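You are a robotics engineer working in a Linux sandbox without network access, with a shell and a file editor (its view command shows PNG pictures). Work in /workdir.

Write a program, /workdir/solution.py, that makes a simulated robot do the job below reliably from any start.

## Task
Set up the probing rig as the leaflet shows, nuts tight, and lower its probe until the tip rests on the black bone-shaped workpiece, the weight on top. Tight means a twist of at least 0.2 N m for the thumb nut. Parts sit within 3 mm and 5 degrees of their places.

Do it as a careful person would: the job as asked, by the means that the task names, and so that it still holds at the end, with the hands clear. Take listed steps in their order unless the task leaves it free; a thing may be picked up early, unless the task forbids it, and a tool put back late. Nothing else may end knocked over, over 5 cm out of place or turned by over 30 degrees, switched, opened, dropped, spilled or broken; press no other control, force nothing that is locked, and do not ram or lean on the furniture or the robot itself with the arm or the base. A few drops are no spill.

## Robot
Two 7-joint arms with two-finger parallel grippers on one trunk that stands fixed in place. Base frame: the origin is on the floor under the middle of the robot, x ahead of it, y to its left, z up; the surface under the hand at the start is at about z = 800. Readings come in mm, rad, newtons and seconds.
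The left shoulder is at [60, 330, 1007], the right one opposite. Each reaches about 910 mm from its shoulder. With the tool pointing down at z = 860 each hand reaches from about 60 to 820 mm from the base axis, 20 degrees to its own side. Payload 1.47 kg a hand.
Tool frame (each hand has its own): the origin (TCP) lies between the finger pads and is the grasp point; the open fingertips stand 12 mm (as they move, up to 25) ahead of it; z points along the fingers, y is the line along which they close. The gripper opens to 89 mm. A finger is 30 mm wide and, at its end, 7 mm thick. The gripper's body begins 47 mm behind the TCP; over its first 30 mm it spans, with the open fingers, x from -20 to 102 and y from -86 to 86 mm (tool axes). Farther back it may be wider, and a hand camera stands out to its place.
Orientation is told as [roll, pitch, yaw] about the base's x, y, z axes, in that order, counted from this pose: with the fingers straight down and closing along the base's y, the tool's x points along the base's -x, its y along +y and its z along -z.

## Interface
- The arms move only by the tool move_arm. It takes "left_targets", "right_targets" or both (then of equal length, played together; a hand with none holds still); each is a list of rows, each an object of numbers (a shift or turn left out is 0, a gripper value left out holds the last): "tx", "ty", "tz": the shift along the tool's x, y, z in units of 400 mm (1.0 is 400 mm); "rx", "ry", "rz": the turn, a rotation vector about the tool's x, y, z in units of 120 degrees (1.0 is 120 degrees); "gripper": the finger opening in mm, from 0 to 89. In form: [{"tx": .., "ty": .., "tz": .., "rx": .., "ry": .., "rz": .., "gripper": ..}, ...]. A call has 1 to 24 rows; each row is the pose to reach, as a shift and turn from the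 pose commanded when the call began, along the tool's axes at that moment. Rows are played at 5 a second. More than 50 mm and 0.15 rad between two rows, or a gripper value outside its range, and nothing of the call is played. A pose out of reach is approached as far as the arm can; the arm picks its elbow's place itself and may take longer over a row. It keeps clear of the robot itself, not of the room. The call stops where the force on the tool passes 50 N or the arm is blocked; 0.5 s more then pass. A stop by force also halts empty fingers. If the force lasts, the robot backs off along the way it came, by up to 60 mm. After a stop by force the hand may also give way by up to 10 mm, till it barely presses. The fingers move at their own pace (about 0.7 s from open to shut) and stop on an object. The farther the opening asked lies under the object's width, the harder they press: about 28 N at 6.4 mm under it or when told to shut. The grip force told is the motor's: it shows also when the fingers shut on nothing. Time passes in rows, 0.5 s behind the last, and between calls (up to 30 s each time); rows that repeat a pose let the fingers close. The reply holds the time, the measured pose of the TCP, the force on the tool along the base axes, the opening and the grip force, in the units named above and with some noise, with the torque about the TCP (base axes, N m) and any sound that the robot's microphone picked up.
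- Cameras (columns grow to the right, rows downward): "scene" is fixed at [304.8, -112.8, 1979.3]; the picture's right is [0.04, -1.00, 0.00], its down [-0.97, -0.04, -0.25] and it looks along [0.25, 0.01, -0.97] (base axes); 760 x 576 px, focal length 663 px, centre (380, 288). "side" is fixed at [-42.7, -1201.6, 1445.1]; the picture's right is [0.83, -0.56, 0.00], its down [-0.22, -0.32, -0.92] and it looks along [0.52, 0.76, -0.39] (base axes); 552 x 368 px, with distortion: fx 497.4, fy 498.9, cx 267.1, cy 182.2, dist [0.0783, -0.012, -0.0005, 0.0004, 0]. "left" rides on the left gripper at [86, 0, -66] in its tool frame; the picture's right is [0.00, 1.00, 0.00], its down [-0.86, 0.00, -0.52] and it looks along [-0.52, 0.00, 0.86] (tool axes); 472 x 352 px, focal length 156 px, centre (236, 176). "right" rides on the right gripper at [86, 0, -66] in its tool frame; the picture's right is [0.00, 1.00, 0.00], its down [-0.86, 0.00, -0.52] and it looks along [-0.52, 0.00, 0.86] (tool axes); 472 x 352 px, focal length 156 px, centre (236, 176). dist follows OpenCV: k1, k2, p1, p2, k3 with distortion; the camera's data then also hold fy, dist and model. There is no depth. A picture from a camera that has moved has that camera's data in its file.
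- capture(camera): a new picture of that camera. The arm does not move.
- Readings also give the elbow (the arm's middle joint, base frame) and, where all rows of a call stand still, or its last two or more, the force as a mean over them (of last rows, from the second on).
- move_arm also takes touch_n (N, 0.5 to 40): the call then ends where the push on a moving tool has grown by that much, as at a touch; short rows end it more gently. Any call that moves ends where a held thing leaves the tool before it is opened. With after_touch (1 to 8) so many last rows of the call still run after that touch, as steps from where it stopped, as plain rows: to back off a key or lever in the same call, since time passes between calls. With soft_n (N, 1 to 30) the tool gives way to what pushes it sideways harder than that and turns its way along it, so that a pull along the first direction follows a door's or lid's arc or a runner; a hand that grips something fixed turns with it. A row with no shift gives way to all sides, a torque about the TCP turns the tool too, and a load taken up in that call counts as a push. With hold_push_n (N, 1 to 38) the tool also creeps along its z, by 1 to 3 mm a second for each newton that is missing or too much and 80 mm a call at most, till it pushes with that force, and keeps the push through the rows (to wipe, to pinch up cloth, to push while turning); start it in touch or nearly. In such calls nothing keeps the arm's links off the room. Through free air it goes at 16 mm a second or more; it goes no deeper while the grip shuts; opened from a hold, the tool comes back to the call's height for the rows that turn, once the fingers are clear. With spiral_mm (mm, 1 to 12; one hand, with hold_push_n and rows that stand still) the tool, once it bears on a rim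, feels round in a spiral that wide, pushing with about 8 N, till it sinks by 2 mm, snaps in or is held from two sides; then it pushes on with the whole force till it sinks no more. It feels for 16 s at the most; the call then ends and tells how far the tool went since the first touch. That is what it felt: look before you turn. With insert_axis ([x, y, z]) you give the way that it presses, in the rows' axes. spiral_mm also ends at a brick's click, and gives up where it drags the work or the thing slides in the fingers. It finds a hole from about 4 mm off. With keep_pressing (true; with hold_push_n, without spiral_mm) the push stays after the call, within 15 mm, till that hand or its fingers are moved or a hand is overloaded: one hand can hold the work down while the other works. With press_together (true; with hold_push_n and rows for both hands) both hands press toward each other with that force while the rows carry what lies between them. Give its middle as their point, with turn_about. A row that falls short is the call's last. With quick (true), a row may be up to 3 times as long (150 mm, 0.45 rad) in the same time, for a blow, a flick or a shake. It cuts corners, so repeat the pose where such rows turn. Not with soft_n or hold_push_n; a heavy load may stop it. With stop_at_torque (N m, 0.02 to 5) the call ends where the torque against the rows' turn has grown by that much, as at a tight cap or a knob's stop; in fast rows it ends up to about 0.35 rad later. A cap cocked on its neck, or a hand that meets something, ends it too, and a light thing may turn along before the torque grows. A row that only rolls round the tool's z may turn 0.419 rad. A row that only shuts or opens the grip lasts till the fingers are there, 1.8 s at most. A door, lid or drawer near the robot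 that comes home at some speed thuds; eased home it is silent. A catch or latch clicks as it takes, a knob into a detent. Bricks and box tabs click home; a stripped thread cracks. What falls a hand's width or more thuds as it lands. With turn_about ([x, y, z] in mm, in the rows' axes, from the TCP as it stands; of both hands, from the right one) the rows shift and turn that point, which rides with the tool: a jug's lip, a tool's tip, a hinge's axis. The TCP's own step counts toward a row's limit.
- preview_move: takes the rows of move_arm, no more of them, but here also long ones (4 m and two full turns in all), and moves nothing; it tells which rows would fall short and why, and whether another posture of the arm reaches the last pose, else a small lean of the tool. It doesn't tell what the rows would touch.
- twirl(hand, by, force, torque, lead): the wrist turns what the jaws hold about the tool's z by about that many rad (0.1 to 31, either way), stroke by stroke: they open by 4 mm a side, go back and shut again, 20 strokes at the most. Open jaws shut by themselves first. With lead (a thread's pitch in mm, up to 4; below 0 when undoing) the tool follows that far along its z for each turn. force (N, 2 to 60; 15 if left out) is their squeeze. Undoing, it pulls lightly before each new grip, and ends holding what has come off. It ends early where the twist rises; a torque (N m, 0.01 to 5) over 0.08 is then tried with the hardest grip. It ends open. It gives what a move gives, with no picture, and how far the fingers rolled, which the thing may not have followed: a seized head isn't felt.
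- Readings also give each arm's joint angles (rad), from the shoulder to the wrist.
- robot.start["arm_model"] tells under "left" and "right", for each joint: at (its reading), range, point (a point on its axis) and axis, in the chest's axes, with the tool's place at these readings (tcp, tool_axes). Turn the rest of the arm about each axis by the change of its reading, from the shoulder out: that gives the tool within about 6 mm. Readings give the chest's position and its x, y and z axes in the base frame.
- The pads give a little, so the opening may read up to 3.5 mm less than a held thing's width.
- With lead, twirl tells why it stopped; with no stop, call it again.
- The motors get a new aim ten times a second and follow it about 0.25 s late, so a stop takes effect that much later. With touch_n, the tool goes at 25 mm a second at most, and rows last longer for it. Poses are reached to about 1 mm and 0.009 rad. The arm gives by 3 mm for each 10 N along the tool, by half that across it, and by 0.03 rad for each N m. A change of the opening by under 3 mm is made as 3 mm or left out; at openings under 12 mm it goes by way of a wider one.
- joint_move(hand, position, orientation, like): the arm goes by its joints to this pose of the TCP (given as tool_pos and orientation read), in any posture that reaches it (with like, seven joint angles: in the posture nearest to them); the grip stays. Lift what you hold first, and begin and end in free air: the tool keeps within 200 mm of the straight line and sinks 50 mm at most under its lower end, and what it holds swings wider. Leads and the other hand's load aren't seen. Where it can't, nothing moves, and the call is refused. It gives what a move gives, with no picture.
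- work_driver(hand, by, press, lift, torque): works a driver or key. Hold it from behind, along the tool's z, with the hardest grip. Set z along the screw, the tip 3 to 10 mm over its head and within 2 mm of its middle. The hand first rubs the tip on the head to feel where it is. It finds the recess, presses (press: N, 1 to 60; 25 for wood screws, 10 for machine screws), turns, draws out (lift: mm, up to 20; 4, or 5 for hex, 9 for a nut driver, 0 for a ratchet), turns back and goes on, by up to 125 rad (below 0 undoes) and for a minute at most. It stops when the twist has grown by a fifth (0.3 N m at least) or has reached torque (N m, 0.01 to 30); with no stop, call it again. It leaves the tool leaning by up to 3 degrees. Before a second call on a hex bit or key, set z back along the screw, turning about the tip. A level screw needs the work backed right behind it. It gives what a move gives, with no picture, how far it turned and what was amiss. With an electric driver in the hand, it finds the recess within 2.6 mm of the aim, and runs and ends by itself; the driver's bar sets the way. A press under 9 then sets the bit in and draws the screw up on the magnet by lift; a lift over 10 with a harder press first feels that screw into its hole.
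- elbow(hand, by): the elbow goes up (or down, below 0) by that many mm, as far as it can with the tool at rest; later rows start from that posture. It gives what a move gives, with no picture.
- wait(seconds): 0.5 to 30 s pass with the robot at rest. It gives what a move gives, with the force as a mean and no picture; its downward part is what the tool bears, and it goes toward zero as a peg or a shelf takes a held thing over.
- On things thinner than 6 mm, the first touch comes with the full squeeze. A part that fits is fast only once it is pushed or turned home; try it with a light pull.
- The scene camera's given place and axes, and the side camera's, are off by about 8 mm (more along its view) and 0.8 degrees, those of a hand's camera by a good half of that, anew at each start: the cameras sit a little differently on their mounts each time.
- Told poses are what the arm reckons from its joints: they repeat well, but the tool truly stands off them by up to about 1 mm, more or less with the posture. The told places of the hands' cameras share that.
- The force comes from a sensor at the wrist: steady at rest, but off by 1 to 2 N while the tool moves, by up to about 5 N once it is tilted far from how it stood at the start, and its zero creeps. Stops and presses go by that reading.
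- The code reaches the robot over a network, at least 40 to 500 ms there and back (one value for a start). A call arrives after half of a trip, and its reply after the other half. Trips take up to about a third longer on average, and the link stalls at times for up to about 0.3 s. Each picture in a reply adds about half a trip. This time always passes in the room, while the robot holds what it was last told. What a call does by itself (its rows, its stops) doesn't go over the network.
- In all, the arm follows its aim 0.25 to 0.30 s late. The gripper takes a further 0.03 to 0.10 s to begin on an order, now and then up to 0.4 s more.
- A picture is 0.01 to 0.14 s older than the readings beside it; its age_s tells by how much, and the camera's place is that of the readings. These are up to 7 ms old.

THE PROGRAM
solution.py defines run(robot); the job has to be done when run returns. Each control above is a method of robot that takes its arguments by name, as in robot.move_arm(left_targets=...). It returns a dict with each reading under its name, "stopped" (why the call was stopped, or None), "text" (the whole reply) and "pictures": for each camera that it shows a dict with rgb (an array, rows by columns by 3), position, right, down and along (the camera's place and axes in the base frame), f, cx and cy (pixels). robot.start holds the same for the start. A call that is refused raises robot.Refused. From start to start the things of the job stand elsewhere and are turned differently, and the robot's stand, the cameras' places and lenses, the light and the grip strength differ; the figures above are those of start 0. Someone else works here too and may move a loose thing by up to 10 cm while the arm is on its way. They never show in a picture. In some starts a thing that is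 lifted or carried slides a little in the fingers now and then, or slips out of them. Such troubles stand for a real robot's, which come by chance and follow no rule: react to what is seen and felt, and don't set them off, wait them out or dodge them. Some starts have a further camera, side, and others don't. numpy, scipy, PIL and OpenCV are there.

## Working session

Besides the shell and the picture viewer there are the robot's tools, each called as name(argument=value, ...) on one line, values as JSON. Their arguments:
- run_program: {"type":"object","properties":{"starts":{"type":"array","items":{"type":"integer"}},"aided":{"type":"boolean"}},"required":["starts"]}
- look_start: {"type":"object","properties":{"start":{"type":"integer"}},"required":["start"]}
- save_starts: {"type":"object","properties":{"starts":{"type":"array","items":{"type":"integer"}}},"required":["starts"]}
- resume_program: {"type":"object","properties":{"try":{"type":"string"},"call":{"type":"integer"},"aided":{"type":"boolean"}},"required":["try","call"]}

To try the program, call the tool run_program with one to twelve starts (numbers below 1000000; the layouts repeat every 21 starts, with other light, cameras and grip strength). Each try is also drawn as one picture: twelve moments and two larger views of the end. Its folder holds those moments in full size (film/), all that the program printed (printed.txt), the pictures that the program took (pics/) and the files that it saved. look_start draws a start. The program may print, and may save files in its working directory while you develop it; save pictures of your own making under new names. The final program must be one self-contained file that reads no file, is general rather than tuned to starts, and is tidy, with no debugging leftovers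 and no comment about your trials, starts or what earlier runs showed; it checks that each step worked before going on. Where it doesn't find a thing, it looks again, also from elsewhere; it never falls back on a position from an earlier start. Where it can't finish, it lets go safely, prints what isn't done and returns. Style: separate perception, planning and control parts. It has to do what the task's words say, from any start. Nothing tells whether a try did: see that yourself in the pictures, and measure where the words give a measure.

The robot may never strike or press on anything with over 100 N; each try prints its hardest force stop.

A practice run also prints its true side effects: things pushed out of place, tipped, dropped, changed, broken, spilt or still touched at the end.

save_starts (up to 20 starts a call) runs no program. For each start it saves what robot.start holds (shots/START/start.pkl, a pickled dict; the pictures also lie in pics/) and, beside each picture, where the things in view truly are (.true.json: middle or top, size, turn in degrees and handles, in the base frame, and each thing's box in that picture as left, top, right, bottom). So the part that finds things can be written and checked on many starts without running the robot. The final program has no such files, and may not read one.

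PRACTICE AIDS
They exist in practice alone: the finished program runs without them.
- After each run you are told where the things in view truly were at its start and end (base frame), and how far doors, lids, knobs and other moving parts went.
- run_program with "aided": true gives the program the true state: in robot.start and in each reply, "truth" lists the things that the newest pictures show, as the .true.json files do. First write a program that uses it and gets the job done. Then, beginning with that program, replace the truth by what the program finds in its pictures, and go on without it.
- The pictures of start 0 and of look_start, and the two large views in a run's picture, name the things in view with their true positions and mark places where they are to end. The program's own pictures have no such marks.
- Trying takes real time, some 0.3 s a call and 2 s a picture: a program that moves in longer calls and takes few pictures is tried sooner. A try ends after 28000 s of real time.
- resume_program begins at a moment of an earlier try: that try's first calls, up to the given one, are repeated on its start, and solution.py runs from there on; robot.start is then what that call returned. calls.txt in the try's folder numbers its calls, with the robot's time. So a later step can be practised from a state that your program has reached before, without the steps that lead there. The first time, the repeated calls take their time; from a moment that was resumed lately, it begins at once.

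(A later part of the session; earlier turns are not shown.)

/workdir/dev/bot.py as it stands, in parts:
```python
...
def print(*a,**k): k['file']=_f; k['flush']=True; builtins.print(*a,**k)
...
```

View /workdir/pics/a.png

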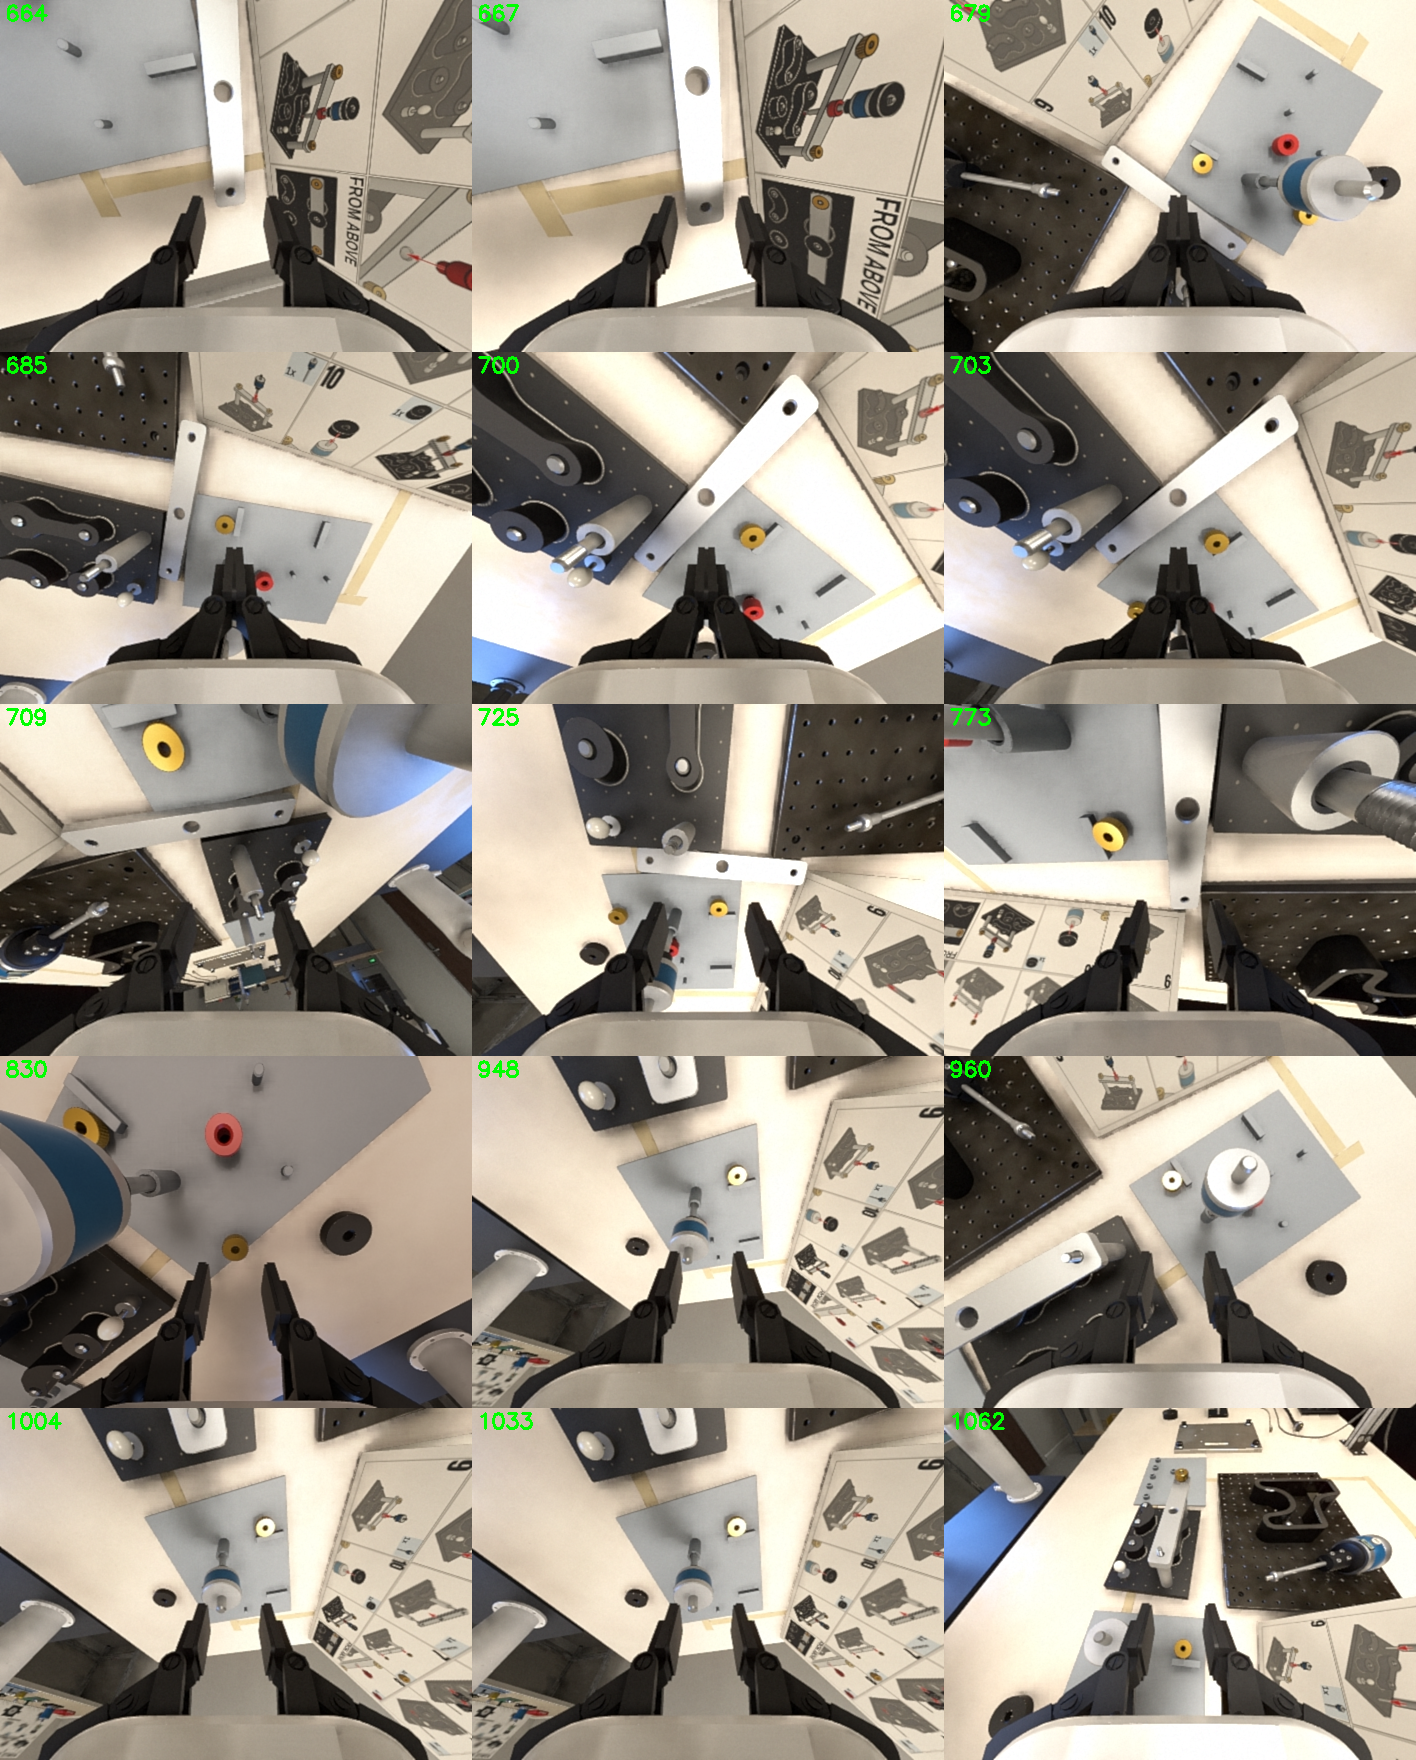

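```bash
cd /workdir && python3 - <<'X'
import json,glob,os
d='runs/048_start230'
calls=[l.split() for l in open(d+'/calls.txt')]
caps=[int(c[0]) for c in calls if c[3]=='capture']
P=sorted(int(os.path.basename(f).split('_')[0]) for f in glob.glob(d+'/pics/*.json') if not os.path.basename(f).startswith('000'))
print(len(caps),len(P))
m=dict(zip(P,caps))
for p in (653,659,664,667,679,773,776,948,955,976,1062,1065): print(p,m[p])
a=m[664]
print(';'.join(' '.join(c) for c in calls[a-6:m[679]]))
a=m[948]
print(';'.join(' '.join(c) for c in calls[a-6:m[955]]))
X
cat dev/res.py; cat build.py; cat src/d_planning.py
```

```text
252 252
653 601
659 607
664 611
667 614
679 626
773 717
776 720
948 888
955 895
976 915
1062 1000
1065 1003
606 996.4 s wait;607 996.5 s capture;608 1001.0 s move_arm;609 1002.7 s joint_move;610 1003.9 s wait;611 1004.0 s capture;612 1006.3 s move_arm;613 1007.4 s wait;614 1007.6 s capture;615 1008.8 s move_arm;616 1012.1 s move_arm;617 1014.0 s move_arm;618 1016.5 s move_arm;619 1018.2 s joint_move;620 1019.7 s joint_move;621 1021.7 s joint_move;622 1023.9 s wait;623 1026.2 s joint_move;624 1028.5 s joint_move;625 1029.6 s wait;626 1029.8 s capture
883 1473.4 s joint_move;884 1474.7 s move_arm;885 1476.4 s joint_move;886 1478.1 s joint_move;887 1479.3 s wait;888 1479.5 s capture;889 1482.7 s move_arm;890 1485.0 s move_arm;891 1487.7 s joint_move;892 1491.2 s joint_move;893 1493.2 s joint_move;894 1494.3 s wait;895 1494.5 s capture
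import pickle, json
np.set_printoptions(precision=2,suppress=True,linewidth=220)
def resumed(robot,cfg):
    start=pickle.load(open(f"/workdir/shots/{cfg['start']}/start.pkl",'rb'))
    class Rec:
        Refused=robot.Refused
        def __getattr__(s,n): return getattr(robot,n)
    Rec.start=start
    job=Job(Rec()); seats,nx,s=pickle.load(open(f"/workdir/dev/sv/{cfg['run']}.pkl",'rb'))
    SH={x.name:x for x in PART_SHAPES}
    pic=start['pictures']['scene']; job.first_scene=View(pic,told_camera(pic))
    w=job.world=World.__new__(World); w.base,w.bench,w.trays=s['base'],s['bench'],s['trays']; w.unexplored,w.decoys,w.missed=[],[],[]
    w.loose=[Part(SH[n],*r) for n,*r in s['loose']]; w.mounted={st:pose(st.place) for st in STUDS}; job.first_things=w.snapshot()
    w.loose=[p for p in w.loose if p.shape.name in cfg['loose']]
    home=w.base[:3,3].copy()
    if cfg.get('base'): w.base=pose([*cfg['base'][:2],818.],about('z',np.radians(cfg['base'][2])))
    for st in STEPS[:cfg['mounted']]: w.mounted[st]=pose(st.place)
    job.tightened=[st for st in w.mounted if st.thread]
    r=robot.wait(seconds=0.5)
    for h in job.hands: h.seat=seats[h.name]; h.reply=r; h.aim=h.tool
    job.hand=job.hands[cfg['hand']]; job.planner=Planner(w,[h.arm for h in job.hands]); job.base_home=home
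    def state(): return ' '.join(f"{st.shape.name} tilt {np.degrees(tilt(w.mounted[st])):.1f} off {w.offset(st)[:2]} z{(w.mounted[st][2,3]-st.place[2]):.1f}" for st in w.mounted if st.sways)+' loose '+str([(p.shape.name,p.centre.round(0),round(np.degrees(tilt(p.pose)))) for p in w.loose if p.shape.name in cfg.get('show',cfg['loose'])])+f' | tool {job.hand.tool[:3,3]} w {job.hand.opening} '+str([(t['centre'],t.get('tilt')) for t in job.hand.reply.get('truth',[]) if t['name']=='probe bridge'])
    for name in ('true_up','centre','pick','put_down','mount','recover','seek','nudge'):
        def wrap(f,name=name):
            def g(*a,**k):
                try: return f(*a,**k)
                finally: print(f"t{job.hand.reply['t']:.0f}",name,job.hand.name,state())
            return g
        setattr(job,name,wrap(getattr(job,name)))
    return job
def finish(job,stop=lambda job:False):
    try:
        for _ in range(25):
            if (step:=job.due()) and not stop(job): job.do(step)
    except job.troubles as trouble: print('Giving up',trouble)
def push_over(job,angle,top):
    """Test only: tips the probe over with the shut fingertips."""
    w=job.world; hand=job.take_turn(job.hands[1]); G=apply(w.base,GUIDE_CENTRE); d=w.base[:3,:3]@[np.cos(angle),np.sin(angle),0]
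    hand.grip(0.0); face=np.arctan2(*(G-hand.arm.shoulder)[1::-1])
    tool=pose(G-d*52+(top+finger_reach(0.))*UP,tool_rotation(face)); j=hand.arm.solve(tool[None])[0][0]
    hand.hover(w.terrain(),Stance(tool,tool,j),40.); hand.glide(raised(tool,40)); hand.glide(tool)
    hand.feel(shifted(tool,d*32),5.,1.5); hand.glide(shifted(hand.aim,-d*20)); hand.glide(raised(hand.aim,50)); hand.rise(w.terrain()); hand.grip(70.)
    job.recover(STEPS[16],G)
def run(robot):
    cfg=json.load(open('/workdir/cfg.json')); job=resumed(robot,cfg); w=job.world
    if cfg.get('spot'): 
        if cfg['mounted']==16: w.missed.append(Part(WEIGHT,w.goal(STEPS[16])))
        job.recover(STEPS[cfg['mounted']],np.array(cfg['spot'],float))
    job.stirrings=cfg.get('stirrings',0)
    finish(job,lambda job:job.due() is not None and STEPS.index(job.due())>=cfg.get('until',99))
    for angle in cfg.get('push',[]):
        print('PUSH',angle); push_over(job,np.radians(angle),cfg['top']); job.truings=0; job.stirrings=cfg.get('stirrings',0); job.planner.shunned=[]; finish(job)
    job.retire(); print([job.lack(s) for s in STEPS if not job.finished(s)])
import glob,sys
src=''.join(open(f).read() for f in sorted(glob.glob('/workdir/src/*.py'))).rstrip()+'\n'
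open('/workdir/dev/rig.py','w').write(src)
if len(sys.argv)>1:
    if sys.argv[1]!='final': src+='\n\n'+open(sys.argv[1]).read()
    open('/workdir/solution.py','w').write(src)
# ======================================================================================================================
# Planning
# ======================================================================================================================

# A price, then the room beside and under the fingers, then the room beside and under the rest of the hand.
CLEARANCES = ((3.0, 1.5, 1.2, 6.0, 4.0), (1.0, 3.0, 1.2, 9.0, 7.0), (0.4, 4.5, 1.2, 13.5, 11.0),
              (0.2, 6.0, 1.2, 19.5, 16.0), (0.0, 6.0, 3.0, 19.5, 16.0))
PICK_GAP, RELEASE_GAP, SWAYING_GAP, TIPPING_GAP = 12.0, 9.0, 36.0, 58.0
RESTING_PLACE = np.array([300.0, 480.0, 1080.0])
NEAREST_REACH, EASY_REACH, SCREWING_REACH, FARTHEST_REACH = 300.0, 660.0, 688.0, 900.0
LONGEST_DRAG, WIDE_OPEN, FIRM_LEVER = 46.0, 88.0, 38.0

# A price for a part that has, within some distance of it, something of more than some height.
CRAMPS = ((2.0, 7.5, 4.0), (1.5, 15.0, 4.0), (0.7, 22.5, 4.0), (0.7, 30.0, 12.0), (1.0, 45.0, 45.0), (0.5, 75.0, 45.0),
          (0.5, 120.0, 60.0))

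# Small turns about the tool's x and y, with a price, by which the hand may stand askew for want of a better way.
SQUARE = [(0.0, 0.0, 0.0)]
PICK_SKEWS = SQUARE + [(side * angle, 0.0, 0.7 + 8.0 * angle)
                       for side in (-1, 1) for angle in (0.05, 0.1, 0.2, 0.4, 0.6)]
NUT_SKEWS = SQUARE + [(*(angle * way), 90.0 * angle) for angle in (0.025, 0.05) for way in circle(1.0, count=8)]


class Arm:
    """The kinematics of one arm, worked out for many postures at once."""

    def __init__(self, start, hand):
        model = start["arm_model"][hand]
        chest = pose(start["chest position"], rotation_from_axes(start["chest axes"]))
        self.zero = np.array(model["at"])
        self.low, self.high = np.transpose(model["range"]) + [[0.06], [-0.06]]
        self.low[3] = 0.55
        self.points, self.axes = apply(chest, model["point"]), unit(np.array(model["axis"]) @ chest[:3, :3].T)
        self.tool = chest @ pose(model["tcp"], rotation_from_axes(model["tool_axes"]))
        self.shoulder = self.points[0]
        self.roll_sense = np.sign(self.axes[6] @ self.tool[:3, 2])
        self.rest = pose(RESTING_PLACE * [1.0, np.sign(self.shoulder[1]), 1.0], tool_rotation(0.0))
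        self.pillars = np.array([self.shoulder, chest[:3, 3], self.shoulder, self.rest[:3, 3]])
        self.pillars[2:, 1] *= -1.0
        self.crosses = np.cross(np.eye(3), self.axes[:, None])

    def forward(self, joints):
        """The tool's poses, and a point on each joint's axis with that axis."""
        change = (joints - self.zero)[..., None, None]
        spins = np.eye(3) + np.sin(change) * self.crosses + (1 - np.cos(change)) * (self.crosses @ self.crosses)
        rotation, shift, points, axes = np.tile(np.eye(3), (len(joints), 1, 1)), 0.0, [], []
        for k in range(7):
            points.append(rotation @ self.points[k] + shift)
            axes.append(rotation @ self.axes[k])
            rotation = rotation @ spins[:, k]
            shift = points[k] - rotation @ self.points[k]
        return pose(shift, rotation) @ self.tool, np.stack(points, 1), np.stack(axes, 1)

    def solve(self, tools, near=None):
        """Postures for the tool poses, and how awkward each is (infinite where there is none)."""
        joints = self._guess(tools) if near is None else np.tile(near, (len(tools), 1)) if near.ndim == 1 else near
        steps = 24 if near is None else 12
        for step in range(steps + 1):
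            reached, points, axes = self.forward(joints)
            error = np.c_[(tools[:, :3, 3] - reached[:, :3, 3]) / 300,
                          np.cross(reached[:, :3, :3], tools[:, :3, :3], axis=1).sum(2) / 2]
            if step == steps:
                break
            effect = np.concatenate([np.cross(axes, reached[:, None, :3, 3] - points) / 300, axes], 2)
            effect[:, 2] *= 0.5
            pull = -joints * [0, 0, 1.0, 0, 0.05, 0, 0] * (near is None and step < steps - 8)
            wanted = error - np.einsum("nji,nj->ni", effect, pull)
            damping = np.eye(6) * (2e-4 + 0.02 * np.sum(error ** 2, 1))[:, None, None]
            weights = np.linalg.solve(np.swapaxes(effect, 1, 2) @ effect + damping, wanted[..., None])
            change = pull + (effect @ weights)[..., 0]
            change[:, 2] *= 0.5
            joints = joints + change * np.minimum(1.0, 0.5 / (np.abs(change).max(1, keepdims=True) + 1e-9))
            if near is None:
                joints[:, 6] = (joints[:, 6] + np.pi) % (2 * np.pi) - np.pi
            joints[:, :6] = np.clip(joints[:, :6], self.low[:6], self.high[:6])
        size = np.abs(joints)
        awkward = (5.0 * np.maximum(1.05 - joints[:, 3], 0.0) + 5.0 * np.maximum(joints[:, 3] - 2.75, 0.0)
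                   + 0.12 * size[:, 6] + 3.0 * np.maximum(size[:, 6] - 2.5, 0.0) + 0.5 * size[:, 2]
                   + 0.4 * size[:, 4] * np.exp(-joints[:, 5] ** 2) + 3.0 * np.maximum(size[:, 4] - 2.2, 0.0))
        parallel = np.sum(reached[:, :3, :3] * tools[:, :3, :3], (1, 2)) > 2.9
        exact = parallel & (np.linalg.norm(error, axis=1) < 3e-3) & (size[:, 6] < self.high[6])
        return joints, np.where(exact & self._clear_of_robot(points), awkward, np.inf)

    def _clear_of_robot(self, points):
        """Whether forearm and wrist keep away from the arm's foot, the trunk, and the other arm's foot and hand."""
        spine = np.stack([points[:, 3], (points[:, 3] + points[:, 5]) / 2, points[:, 5], points[:, 6]], 1)
        room = apart(spine[:, :, None], self.pillars) - [170.0, 150.0, 220.0, 220.0]
        room[..., 0] += np.maximum(spine[..., 2] - self.shoulder[2] - 60.0, 0.0) * 2.0
        return room.min((1, 2)) > 0.0

    def _guess(self, tools):
        outward = tools[:, :3, 3] - 200.0 * tools[:, :3, 2] - self.shoulder
        joints = np.tile([0.0, 0.2, 0.0, 1.8, 0.0, 1.0, 0.0], (len(tools), 1))
        joints[:, 0] = np.sign(self.axes[0, 2]) * np.arctan2(outward[:, 1], outward[:, 0])
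        reached = self.forward(joints)[0]
        rest = np.swapaxes(swing(reached[:, :3, 2], tools[:, :3, 2]) @ reached[:, :3, :3], 1, 2) @ tools[:, :3, :3]
        joints[:, 6] = self.roll_sense * heading(rest)
        return joints

    def bulge(self, start, end):
        """How far the tool strays from the straight line when the joints go straight from one posture to another."""
        path = self.forward(np.linspace(start, end, 9))[0][:, :3, 3]
        strays = path - np.linspace(path[0], path[-1], 9)
        return max(np.linalg.norm(strays, axis=1).max(), 3.0 * (path[[0, -1], 2].min() - path[:, 2].min()))

    def forearm(self, joints):
        """Points under the wrist and the forearm."""
        points = self.forward(joints)[1]
        spine = points[:, 5:6] + np.array([0.0, 0.15, 0.3, 0.5])[:, None] * (points[:, 3:4] - points[:, 5:6])
        rim = np.vstack([at_height(circle(60.0, count=8), -45.0), [[0.0, 0.0, -70.0]]])
        return (spine[:, :, None] + rim).reshape(len(joints), -1, 3)


@functools.cache
def hand_skin(opening):
    """Points on the fingers and on the rest of the hand, in the tool's frame."""
    return np.float32(box_skin(finger_boxes(opening), 6.5)), np.float32(box_skin(housing_boxes(opening), 13.0))


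@functools.cache
def hand_corners(width, gap):
    """The outermost corners of fingers that hold something this wide, and of the hand when they are opened from it."""
    boxes = finger_boxes(width)[::3] + housing_boxes(width + gap)[:6]
    return np.float32(np.vstack([lattice(x, y, z[1:]) for x, y, z in boxes]))


def crowding(terrain, tools, opening):
    """A cost for how near the hand comes to things at each pose; infinite where it would touch."""
    fingers, housing = hand_skin(round(opening))
    cost, left = np.full(len(tools), np.inf), np.arange(len(tools))
    tools = np.float32(tools)
    left = left[terrain.headroom(apply(tools, np.vstack([fingers[::9], housing[::9]])), 1.5) > 0.0]
    fingers, housing = apply(tools[left], fingers), apply(tools[left], housing)
    clear = np.arange(len(left))
    for price, finger_margin, finger_room, housing_margin, housing_room in CLEARANCES:
        clear = clear[terrain.headroom(fingers[clear], finger_margin) > finger_room]
        clear = clear[terrain.headroom(housing[clear], housing_margin) > housing_room]
        cost[left[clear]] = price
    return cost


def travel_room(terrain, tools, opening, load=(), margin=19.5):
    """How far the hand and its load stay above the things round them."""
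    points = np.vstack([*(skin[::2] for skin in hand_skin(round(opening))), np.reshape(load, (-1, 3))])
    return terrain.headroom(apply(tools, points), margin)


def plan_route(arm, terrain, start, goal, opening, load=(), roundabout=False):
    """Postures to pass through, the last being the goal, so that straight moves of the joints stay clear, or None."""
    def clear(route, margin, wanted):
        path = np.vstack([np.linspace(a, b, int(np.abs(b - a).max() / 0.02) + 2)
                          for a, b in itertools.pairwise([start] + route)])
        tools = arm.forward(path)[0]
        room = np.minimum(travel_room(terrain, tools, opening, load, margin),
                          terrain.headroom(arm.forearm(path), margin))
        from_ends = np.minimum(*(np.linalg.norm(tools[:, :3, 3] - tools[k, :3, 3], axis=1) for k in (0, -1)))
        return np.all(room > np.minimum(min(room[0], room[-1], 12.0) - 4.0 + 0.2 * from_ends, wanted))

    @functools.cache
    def lifted(end, height):
        joints = (start, goal)[end]
        tool = arm.forward(joints[None])[0]
        inward = unit((arm.shoulder - tool[0, :3, 3]) * [1, 1, 0])
        shifts = height * (UP + np.outer([0.0, 0.4, 0.8, 1.3], inward))
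        postures, costs = arm.solve(shifted(tool, shifts), joints)
        return [postures[np.argmax(costs < 3.0)]] if height and np.any(costs < 3.0) else []

    folded = [np.r_[joints[0], -0.4, 0.0, 1.75, joints[4:]] for joints in (start, goal)]
    heights = sorted(itertools.product((0.0, 50.0, 100.0, 170.0, 250.0), repeat=2), key=sum)
    rooms = (19.5, 35.0), (19.5, 15.0), (12.0, 15.0), (7.5, 10.0)
    for room, middle, (leave, arrive) in itertools.product(rooms, ([], folded)[roundabout:], heights):
< truncated lines 246-560 >
... each with a cost for how far it then still is from lying free.

    `snags` are places where it could not be grasped. An end is swung only a little, lest it lever things aside."""
    cell, half = 4.0, 70
    shifts = lattice(*[np.arange(-half, half + 1) * cell] * 2, [0.0])
    skin = part.skin[np.argsort(part.skin[:, 2])[:int(0.6 * len(part.skin))]]
    skins, centres = np.float32(skin[::len(skin) // 80 + 1] + shifts[:, None]), part.centre + shifts
    overlaps = -terrain.headroom(skins, -3.0).reshape(2 * half + 1, -1)
    border = 50.0 + part.shape.size / 2
    brink = ~world.on_table(centres, border) & world.on_table(part.centre, border)
    shut = (overlaps > max(overlaps[half, half], 0.0) + 1.5) | brink.reshape(overlaps.shape)
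    reaches = np.min([apart(centres, arm.shoulder) for arm in arms], 0)
    cramped = np.maximum(np.maximum(reaches - EASY_REACH, NEAREST_REACH - reaches), 0.0) / 30
    for price, margin, height in CRAMPS:
        cramped += price * (terrain.height(skins, margin).max(1) > terrain.height(centres) + height)
    for snag in snags:
        cramped += 1.5 * np.exp(-(apart(centres, snag) / 50.0) ** 2)
    cramped = remaining = np.float32(np.where(shut, 99.0, cramped.reshape(shut.shape)))
    for _ in range(2 * half):
        by_neighbour = cv2.erode(remaining, np.ones((3, 3))) + 0.012 * cell
        remaining = np.where(shut, remaining, np.minimum(remaining, by_neighbour))
    lengths = np.arange(1, half // 2) * cell
    rays = circle(1.0, count=24)[:, None] * lengths[:, None]
    cells = tuple(np.moveaxis(np.int32(np.rint(rays / cell)) + half, -1, 0))
    costs = np.minimum(cramped, remaining + 0.5)[cells] + 0.003 * lengths
    usable = (np.cumsum(shut[cells], 1) == 0) & (np.arange(len(lengths)) % 3 == 0) & (lengths > 10.0)
    if part.shape is BRIDGE_END:
        usable &= np.abs(rays @ np.cross(UP, part.pose[:3, 0])[:2]) < 38.0
    return at_height(rays[usable], 0.0), costs[usable]


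def pressing_poses(part, seed, count=2500):
    """Tool poses at which the shut fingertips lie on top of a part, with a price for leaning or being off centre."""
    random, skin = np.random.default_rng(seed), part.skin
    leans = at_height(random.normal(size=(count, 2)) * random.uniform(0.0, 0.6, (count, 1)), 0.0)
    rotations = turn(leans) @ tool_rotation(random.uniform(0.0, 2 * np.pi, count))
    top = skin[skin[:, 2] > skin[:, 2].max() - 1.0]
    middle = top.mean(0)
    places = middle + (random.choice(top, count) - middle) * random.uniform(0.0, 0.7, (count, 1))
    tools = pose(places + random.normal(size=(count, 3)) * 6.0 - finger_reach(0.0) * rotations[:, :, 2], rotations)
    tips = apply(tools, at_height(lattice(spaced(-15.0, 15.0, 3.0), [-6.0, 0.0, 6.0]), finger_reach(0.0)))
    rooms = tips[..., 2] - np.minimum(*(Terrain(0.0, pieces).height(tips) for pieces in ([top], part.pieces())))
    bearing = rooms < rooms.min(1, keepdims=True) + 0.7
    off_middle = apart(np.einsum("nk,nkj->nj", bearing, tips) / bearing.sum(1, keepdims=True), middle)
    prices = off_middle / min(part.shape.size, 40.0) + 0.8 * np.linalg.norm(leans, axis=1) + 0.3 / bearing.sum(1)
    return raised(tools, -rooms.min(1)), np.where(rooms.min(1) < 50.0, prices, np.inf)


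def swept_skin(load, opening):
    """Points on a held part, in the tool's frame, in every pose to which it may swing."""
    if not load.dangling:
        return load.skin[::3]
    twists = np.outer(-np.sign(load.centre[0]) * np.arange(0.0, 1.9, 0.3), [0.0, 0.0, 0.0, 0.0, 1.0, 0.0])
    return apply(twisted(np.eye(4), twists, [0.0, 0.0, finger_reach(opening) - 5.0]), load.skin[::9]).reshape(-1, 3)


def laying_arc(tool, load):
    """Tool poses that lead down to a pose round a dangling part's far end, which lays it flat however it hangs."""
    span = (apply(tool, load.centre) - tool[:3, 3]) * [1.0, 1.0, 0.0]
    span += load.shape.size * unit(span)
    angles = np.linspace(np.pi / 2, 0.25, 5)[:, None]
    return shifted(tool, (1.0 - np.cos(angles)) * span + np.sin(angles) * np.linalg.norm(span) * UP)


def dab_targets(tool, load):
    """Tool poses round the likeliest one, from which a held part's foot may find its opening.

    A long part's foot is most likely off because it has swung between the pads, so the tool swings the other way."""
    if load.shape is not PROBE:
        return shifted(tool, at_height(np.vstack([[0.0, 0.0], circle(1.3, count=6), circle(2.6, count=10)]), 0.0))
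    offsets = np.array([(4.0 * along + 2.0 * (across % 2), 3.3 * across)
                        for along in range(-3, 4) for across in (0, -1, 1)])
    offsets = offsets[np.argsort(np.linalg.norm(offsets / [5.0, 2.0], axis=1))]
    twists = np.c_[np.outer(offsets[:, 1], tool[:3, 1]), np.outer(offsets[:, 0] / PROBE.anchor[2], tool[:3, 1])]
    return twisted(tool, twists, apply(tool, load.centre))


def righting(shape, leaning, upright, closing):
    """The motion that takes a leaning part upright once pads have squared it along their `closing` direction."""
    head, axis = apply(leaning, shape.anchor), leaning[:3, 2]
    shift = (apply(upright, shape.anchor) - head) * [1.0, 1.0, 0.0]
    shift, axis = (vector - (vector @ closing) * closing for vector in (shift, axis))
    return twisted(np.eye(4), np.r_[shift, turn_vector(swing(unit(axis), UP))], head)


class Planner:
    """Chooses which part to take next, with which arm and how."""

    def __init__(self, world, arms):
        self.world, self.arms, self.shunned, self.snags = world, arms, [], []

    def next_move(self, step):
        """The part to move next for a step, a move for it if it can be grasped, and whether that move mounts it."""
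        world = self.world
        in_the_way = world.in_the_way(step)
        parts = sorted(world.at_hand(step.shape),
                       key=lambda part: (part not in in_the_way, abs(part.pose[2, 2]) < 0.95, -part.support))
        blockers = [other for other in in_the_way if other.shape is not step.shape]
        if not blockers:
            for part in parts:
                if not world.lying_over(part) and (way := self._towards(step, part, world.terrain(part))):
                    return part, *way
            blockers = [other for part in parts for other in world.lying_over(part)]
            blockers += [part for part in parts if not part.shape.round and tilt(part.pose) > 0.8]
        stuck = []
        for other in blockers or self._crowding_out(step, parts):
            if move := self.clearing(other):
                return other, move, False
            stuck.append(other)
        return (stuck or parts)[0], None, False

    def nudging(self, part):
        """How to draw a part that cannot be grasped towards more room, with the shut fingertips on top of it.

        Gives the arm's number, its stance at the start, and the shift."""
        self.snags += handles(part)
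        _, best = min((self._drawing(part, handle) for handle in handles(part)), key=lambda way: way[0])
        if best is None:
            raise Setback(f"there is no way to take the {part.shape.name}", part.centre)
        return best

    def _drawing(self, part, handle):
        """The cost of the best way to draw a part by a handle, and that way or None."""
        terrain, whole = self.world.terrain(part), self.world.terrain()
        snags = [old.centre for old in self.snags if old.shape is handle.shape]
        shifts, shift_prices = ways_out(handle, self.world, terrain, self.arms, snags)
        tools, prices = pressing_poses(handle, len(self.snags))
        prices += crowding(whole, raised(tools, 4.0), 0.0)
        free = np.argsort(prices)[:min(np.isfinite(prices).sum(), 900)]
        tools, prices, best, limit = tools[free], prices[free], None, np.inf
        for number, arm in enumerate(self.arms if len(tools) else ()):
            joints, awkward = arm.solve(tools)
            awkward = np.maximum(awkward, arm.solve(raised(tools, 35.0), joints)[1])
            starts = np.where(whole.headroom(arm.forearm(joints), 19.5) > 10.0, prices + 0.3 * awkward, np.inf)
            for price, shift in sorted(zip(shift_prices, shifts), key=lambda pair: pair[0]):
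                left = np.argsort(starts)[:min(np.sum(starts + price < limit), 80)]
                if not len(left):
                    break
                path = np.outer(spaced(0.0, 1.0, 12.0 / np.linalg.norm(shift))[1:], shift)
                crowded = np.max([crowding(terrain, shifted(tools[left], way), 0.0) for way in path], 0)
                costs = starts[left] + price + 0.5 * crowded
                if costs.min() < limit:
                    costs += 0.1 * arm.solve(shifted(tools[left], shift + 35.0 * UP), joints[left])[1]
                if costs.min() < limit:
                    limit, k = costs.min(), left[costs.argmin()]
                    best = number, Stance(part.pose, tools[k], joints[k]), shift
        return limit, best

    def cut_short(self, move):
        """The move changed so that the held part goes to a rest on the table, or else back to where it came from."""
        shape = move.source.grasps.shape
        rests = self._rests(Part(shape, move.source.frame), self.world.terrain())
        for lying in (False, True):
            costs = {rest: rest.rate(np.array([move.grasp]))[move.arm, 0] for rest in rests(lying)}
            if costs and np.isfinite(min(costs.values())):
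                return Move(move.cost, move.arm, move.grasp, move.source, min(costs, key=costs.get))
        return Move(move.cost, move.arm, move.grasp, move.source, move.source)

    def on_the_spot(self, step, slanting=False):
        """A move that tells how to hold a step's part in its place, or `slanting` as it now leans there.

        A nut has to be held along its axis."""
        frame = self.world.base @ self.world.mounted[step] if slanting else self.world.goal(step)
        gap, skews = (RELEASE_GAP, NUT_SKEWS) if step.thread else (SWAYING_GAP, SQUARE)
        barred = np.where(grasps_of(step.shape).axial | (not step.thread), 0.0, np.inf)
        seat = Station(step.shape, frame, self.arms, self.world.terrain(step), 0.0, gap, skews, barred, self.shunned)
        if (move := plan_move(seat, seat)) is None:
            raise Setback(f"there is no way to take the {step.shape.name} in its place")
        return move

    def clearing(self, part):
        """A move that sets a part aside, or None."""
        terrain = self.world.terrain(part)
        rests = self._rests(part, terrain)
        for source, lying in itertools.product(self._sources(part, terrain), (False, True)):
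            if moves := [move for rest in rests(lying) if (move := plan_move(source, rest))]:
                return min(moves, key=lambda move: move.cost)
        return None

    def drawing_near(self, allowance):
        """How to drag the base by a stud that is too far off for its nut to be turned, or None.

        Gives the arm's number, its stance with one open finger behind the stud, and the pull."""
        world, terrain = self.world, self.world.terrain()
        ways = [(number, foot, (arm.shoulder - foot) * [1.0, 1.0, 0.0])
                for foot in (world.goal(stud)[:3, 3] for stud in STUDS) for number, arm in enumerate(self.arms)]
        number, foot, way = max((min(pair, key=lambda one: np.linalg.norm(one[2])) for pair in (ways[:2], ways[2:])),
                                key=lambda one: np.linalg.norm(one[2]))
        excess = np.linalg.norm(way) - SCREWING_REACH
        if excess < 0.0 or allowance < 8.0:
            return None
        turns, sides, skews, heights = lattice(np.arange(-0.75, 0.8, 0.15), [-1.0, 1.0], [0.0, 0.06, 0.12, 0.2],
                                               np.arange(62.0, 104.0, 8.0)).T
        directions = about("z", turns) @ unit(way)
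        lengths = np.minimum((excess + 14.0) / np.cos(turns), allowance)
        rotations = (turn(np.cross(directions, UP) * -skews[:, None])
                     @ tool_rotation(np.arctan2(directions[:, 1], directions[:, 0]) + sides * np.pi / 2))
        slack = 7.0 + skews * (STUD_HEIGHT - heights)
        ahead = WIDE_OPEN / 2 - STUD.radius - slack
        tools = pose(foot + np.outer(heights, UP) + directions * ahead[:, None], rotations)
        joints, awkward = self.arms[number].solve(tools)
        costs = (crowding(terrain, tools, WIDE_OPEN) + 0.3 * awkward + 3.0 * skews + 0.04 * heights + np.abs(turns)
                 + 0.3 * np.maximum(excess - lengths * np.cos(turns), 0.0))
        costs += self.arms[number].solve(raised(tools, STUD_HEIGHT + 25.0 - heights), joints)[1] * 0.3
        rims = apply(world.base, at_height(walk(BASE_OUTLINE, 5.0)[0], 0.0)) + (directions * lengths[:, None])[:, None]
        plates = [plate for plate in world.plates() if plate.shape is not BASE]
        for price, parts in ((0.5, plates), (0.15, world.loose)):
            beside = Terrain(0.0, [piece for part in parts for piece in part.pieces()])
            costs += price * np.sum(beside.height(rims, 3.0) > 0.0, 1)
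        best = np.argmin(costs)
        if not np.isfinite(costs[best]):
            return None
        return number, Stance(world.base, tools[best], joints[best]), directions[best] * (lengths + slack)[best]

    def _crowding_out(self, step, parts):
        """The loose parts without which one of the given parts could be brought to the step's place."""
        world = self.world
        for part, other in itertools.product(parts, world.loose):
            nearness = min(apart(other.centre, point) for point in (part.centre, world.goal(step)[:3, 3]))
            if (other is not part and nearness < part.shape.size + other.shape.size + 90.0
                    and self._towards(step, part, world.terrain(part, other))):
                yield other

    def _towards(self, step, part, terrain):
        goal, rests = self._goal(step, terrain), self._rests(part, terrain)
        for source in self._sources(part, terrain):
            if move := plan_transfer(source, goal, rests):
                return move, move.target is goal
        return None

    def _sources(self, part, terrain):
        depth = max(0.0, -terrain.headroom(part.skin, 9.0))
        for skews in (SQUARE, PICK_SKEWS):
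            yield Station(part.shape, part.pose, self.arms, terrain, depth, PICK_GAP, skews, shunned=self.shunned)

    def _goal(self, step, terrain):
        grasps = grasps_of(step.shape)
        surcharge = np.where(grasps.dangling, np.inf, (step.thread > 0.0) & ~grasps.axial)
        return Station(step.shape, self.world.goal(step), self.arms, terrain, step.stroke, RELEASE_GAP,
                       surcharge=surcharge, shunned=self.shunned)

    def _rests(self, part, terrain):
        spots = functools.cache(lambda: free_spots(self.world.bench, terrain, self.arms, part.centre, part.shape.size))
        return functools.cache(lambda lying: rest_stations(part.shape, spots(), self.arms, terrain, lying))
```

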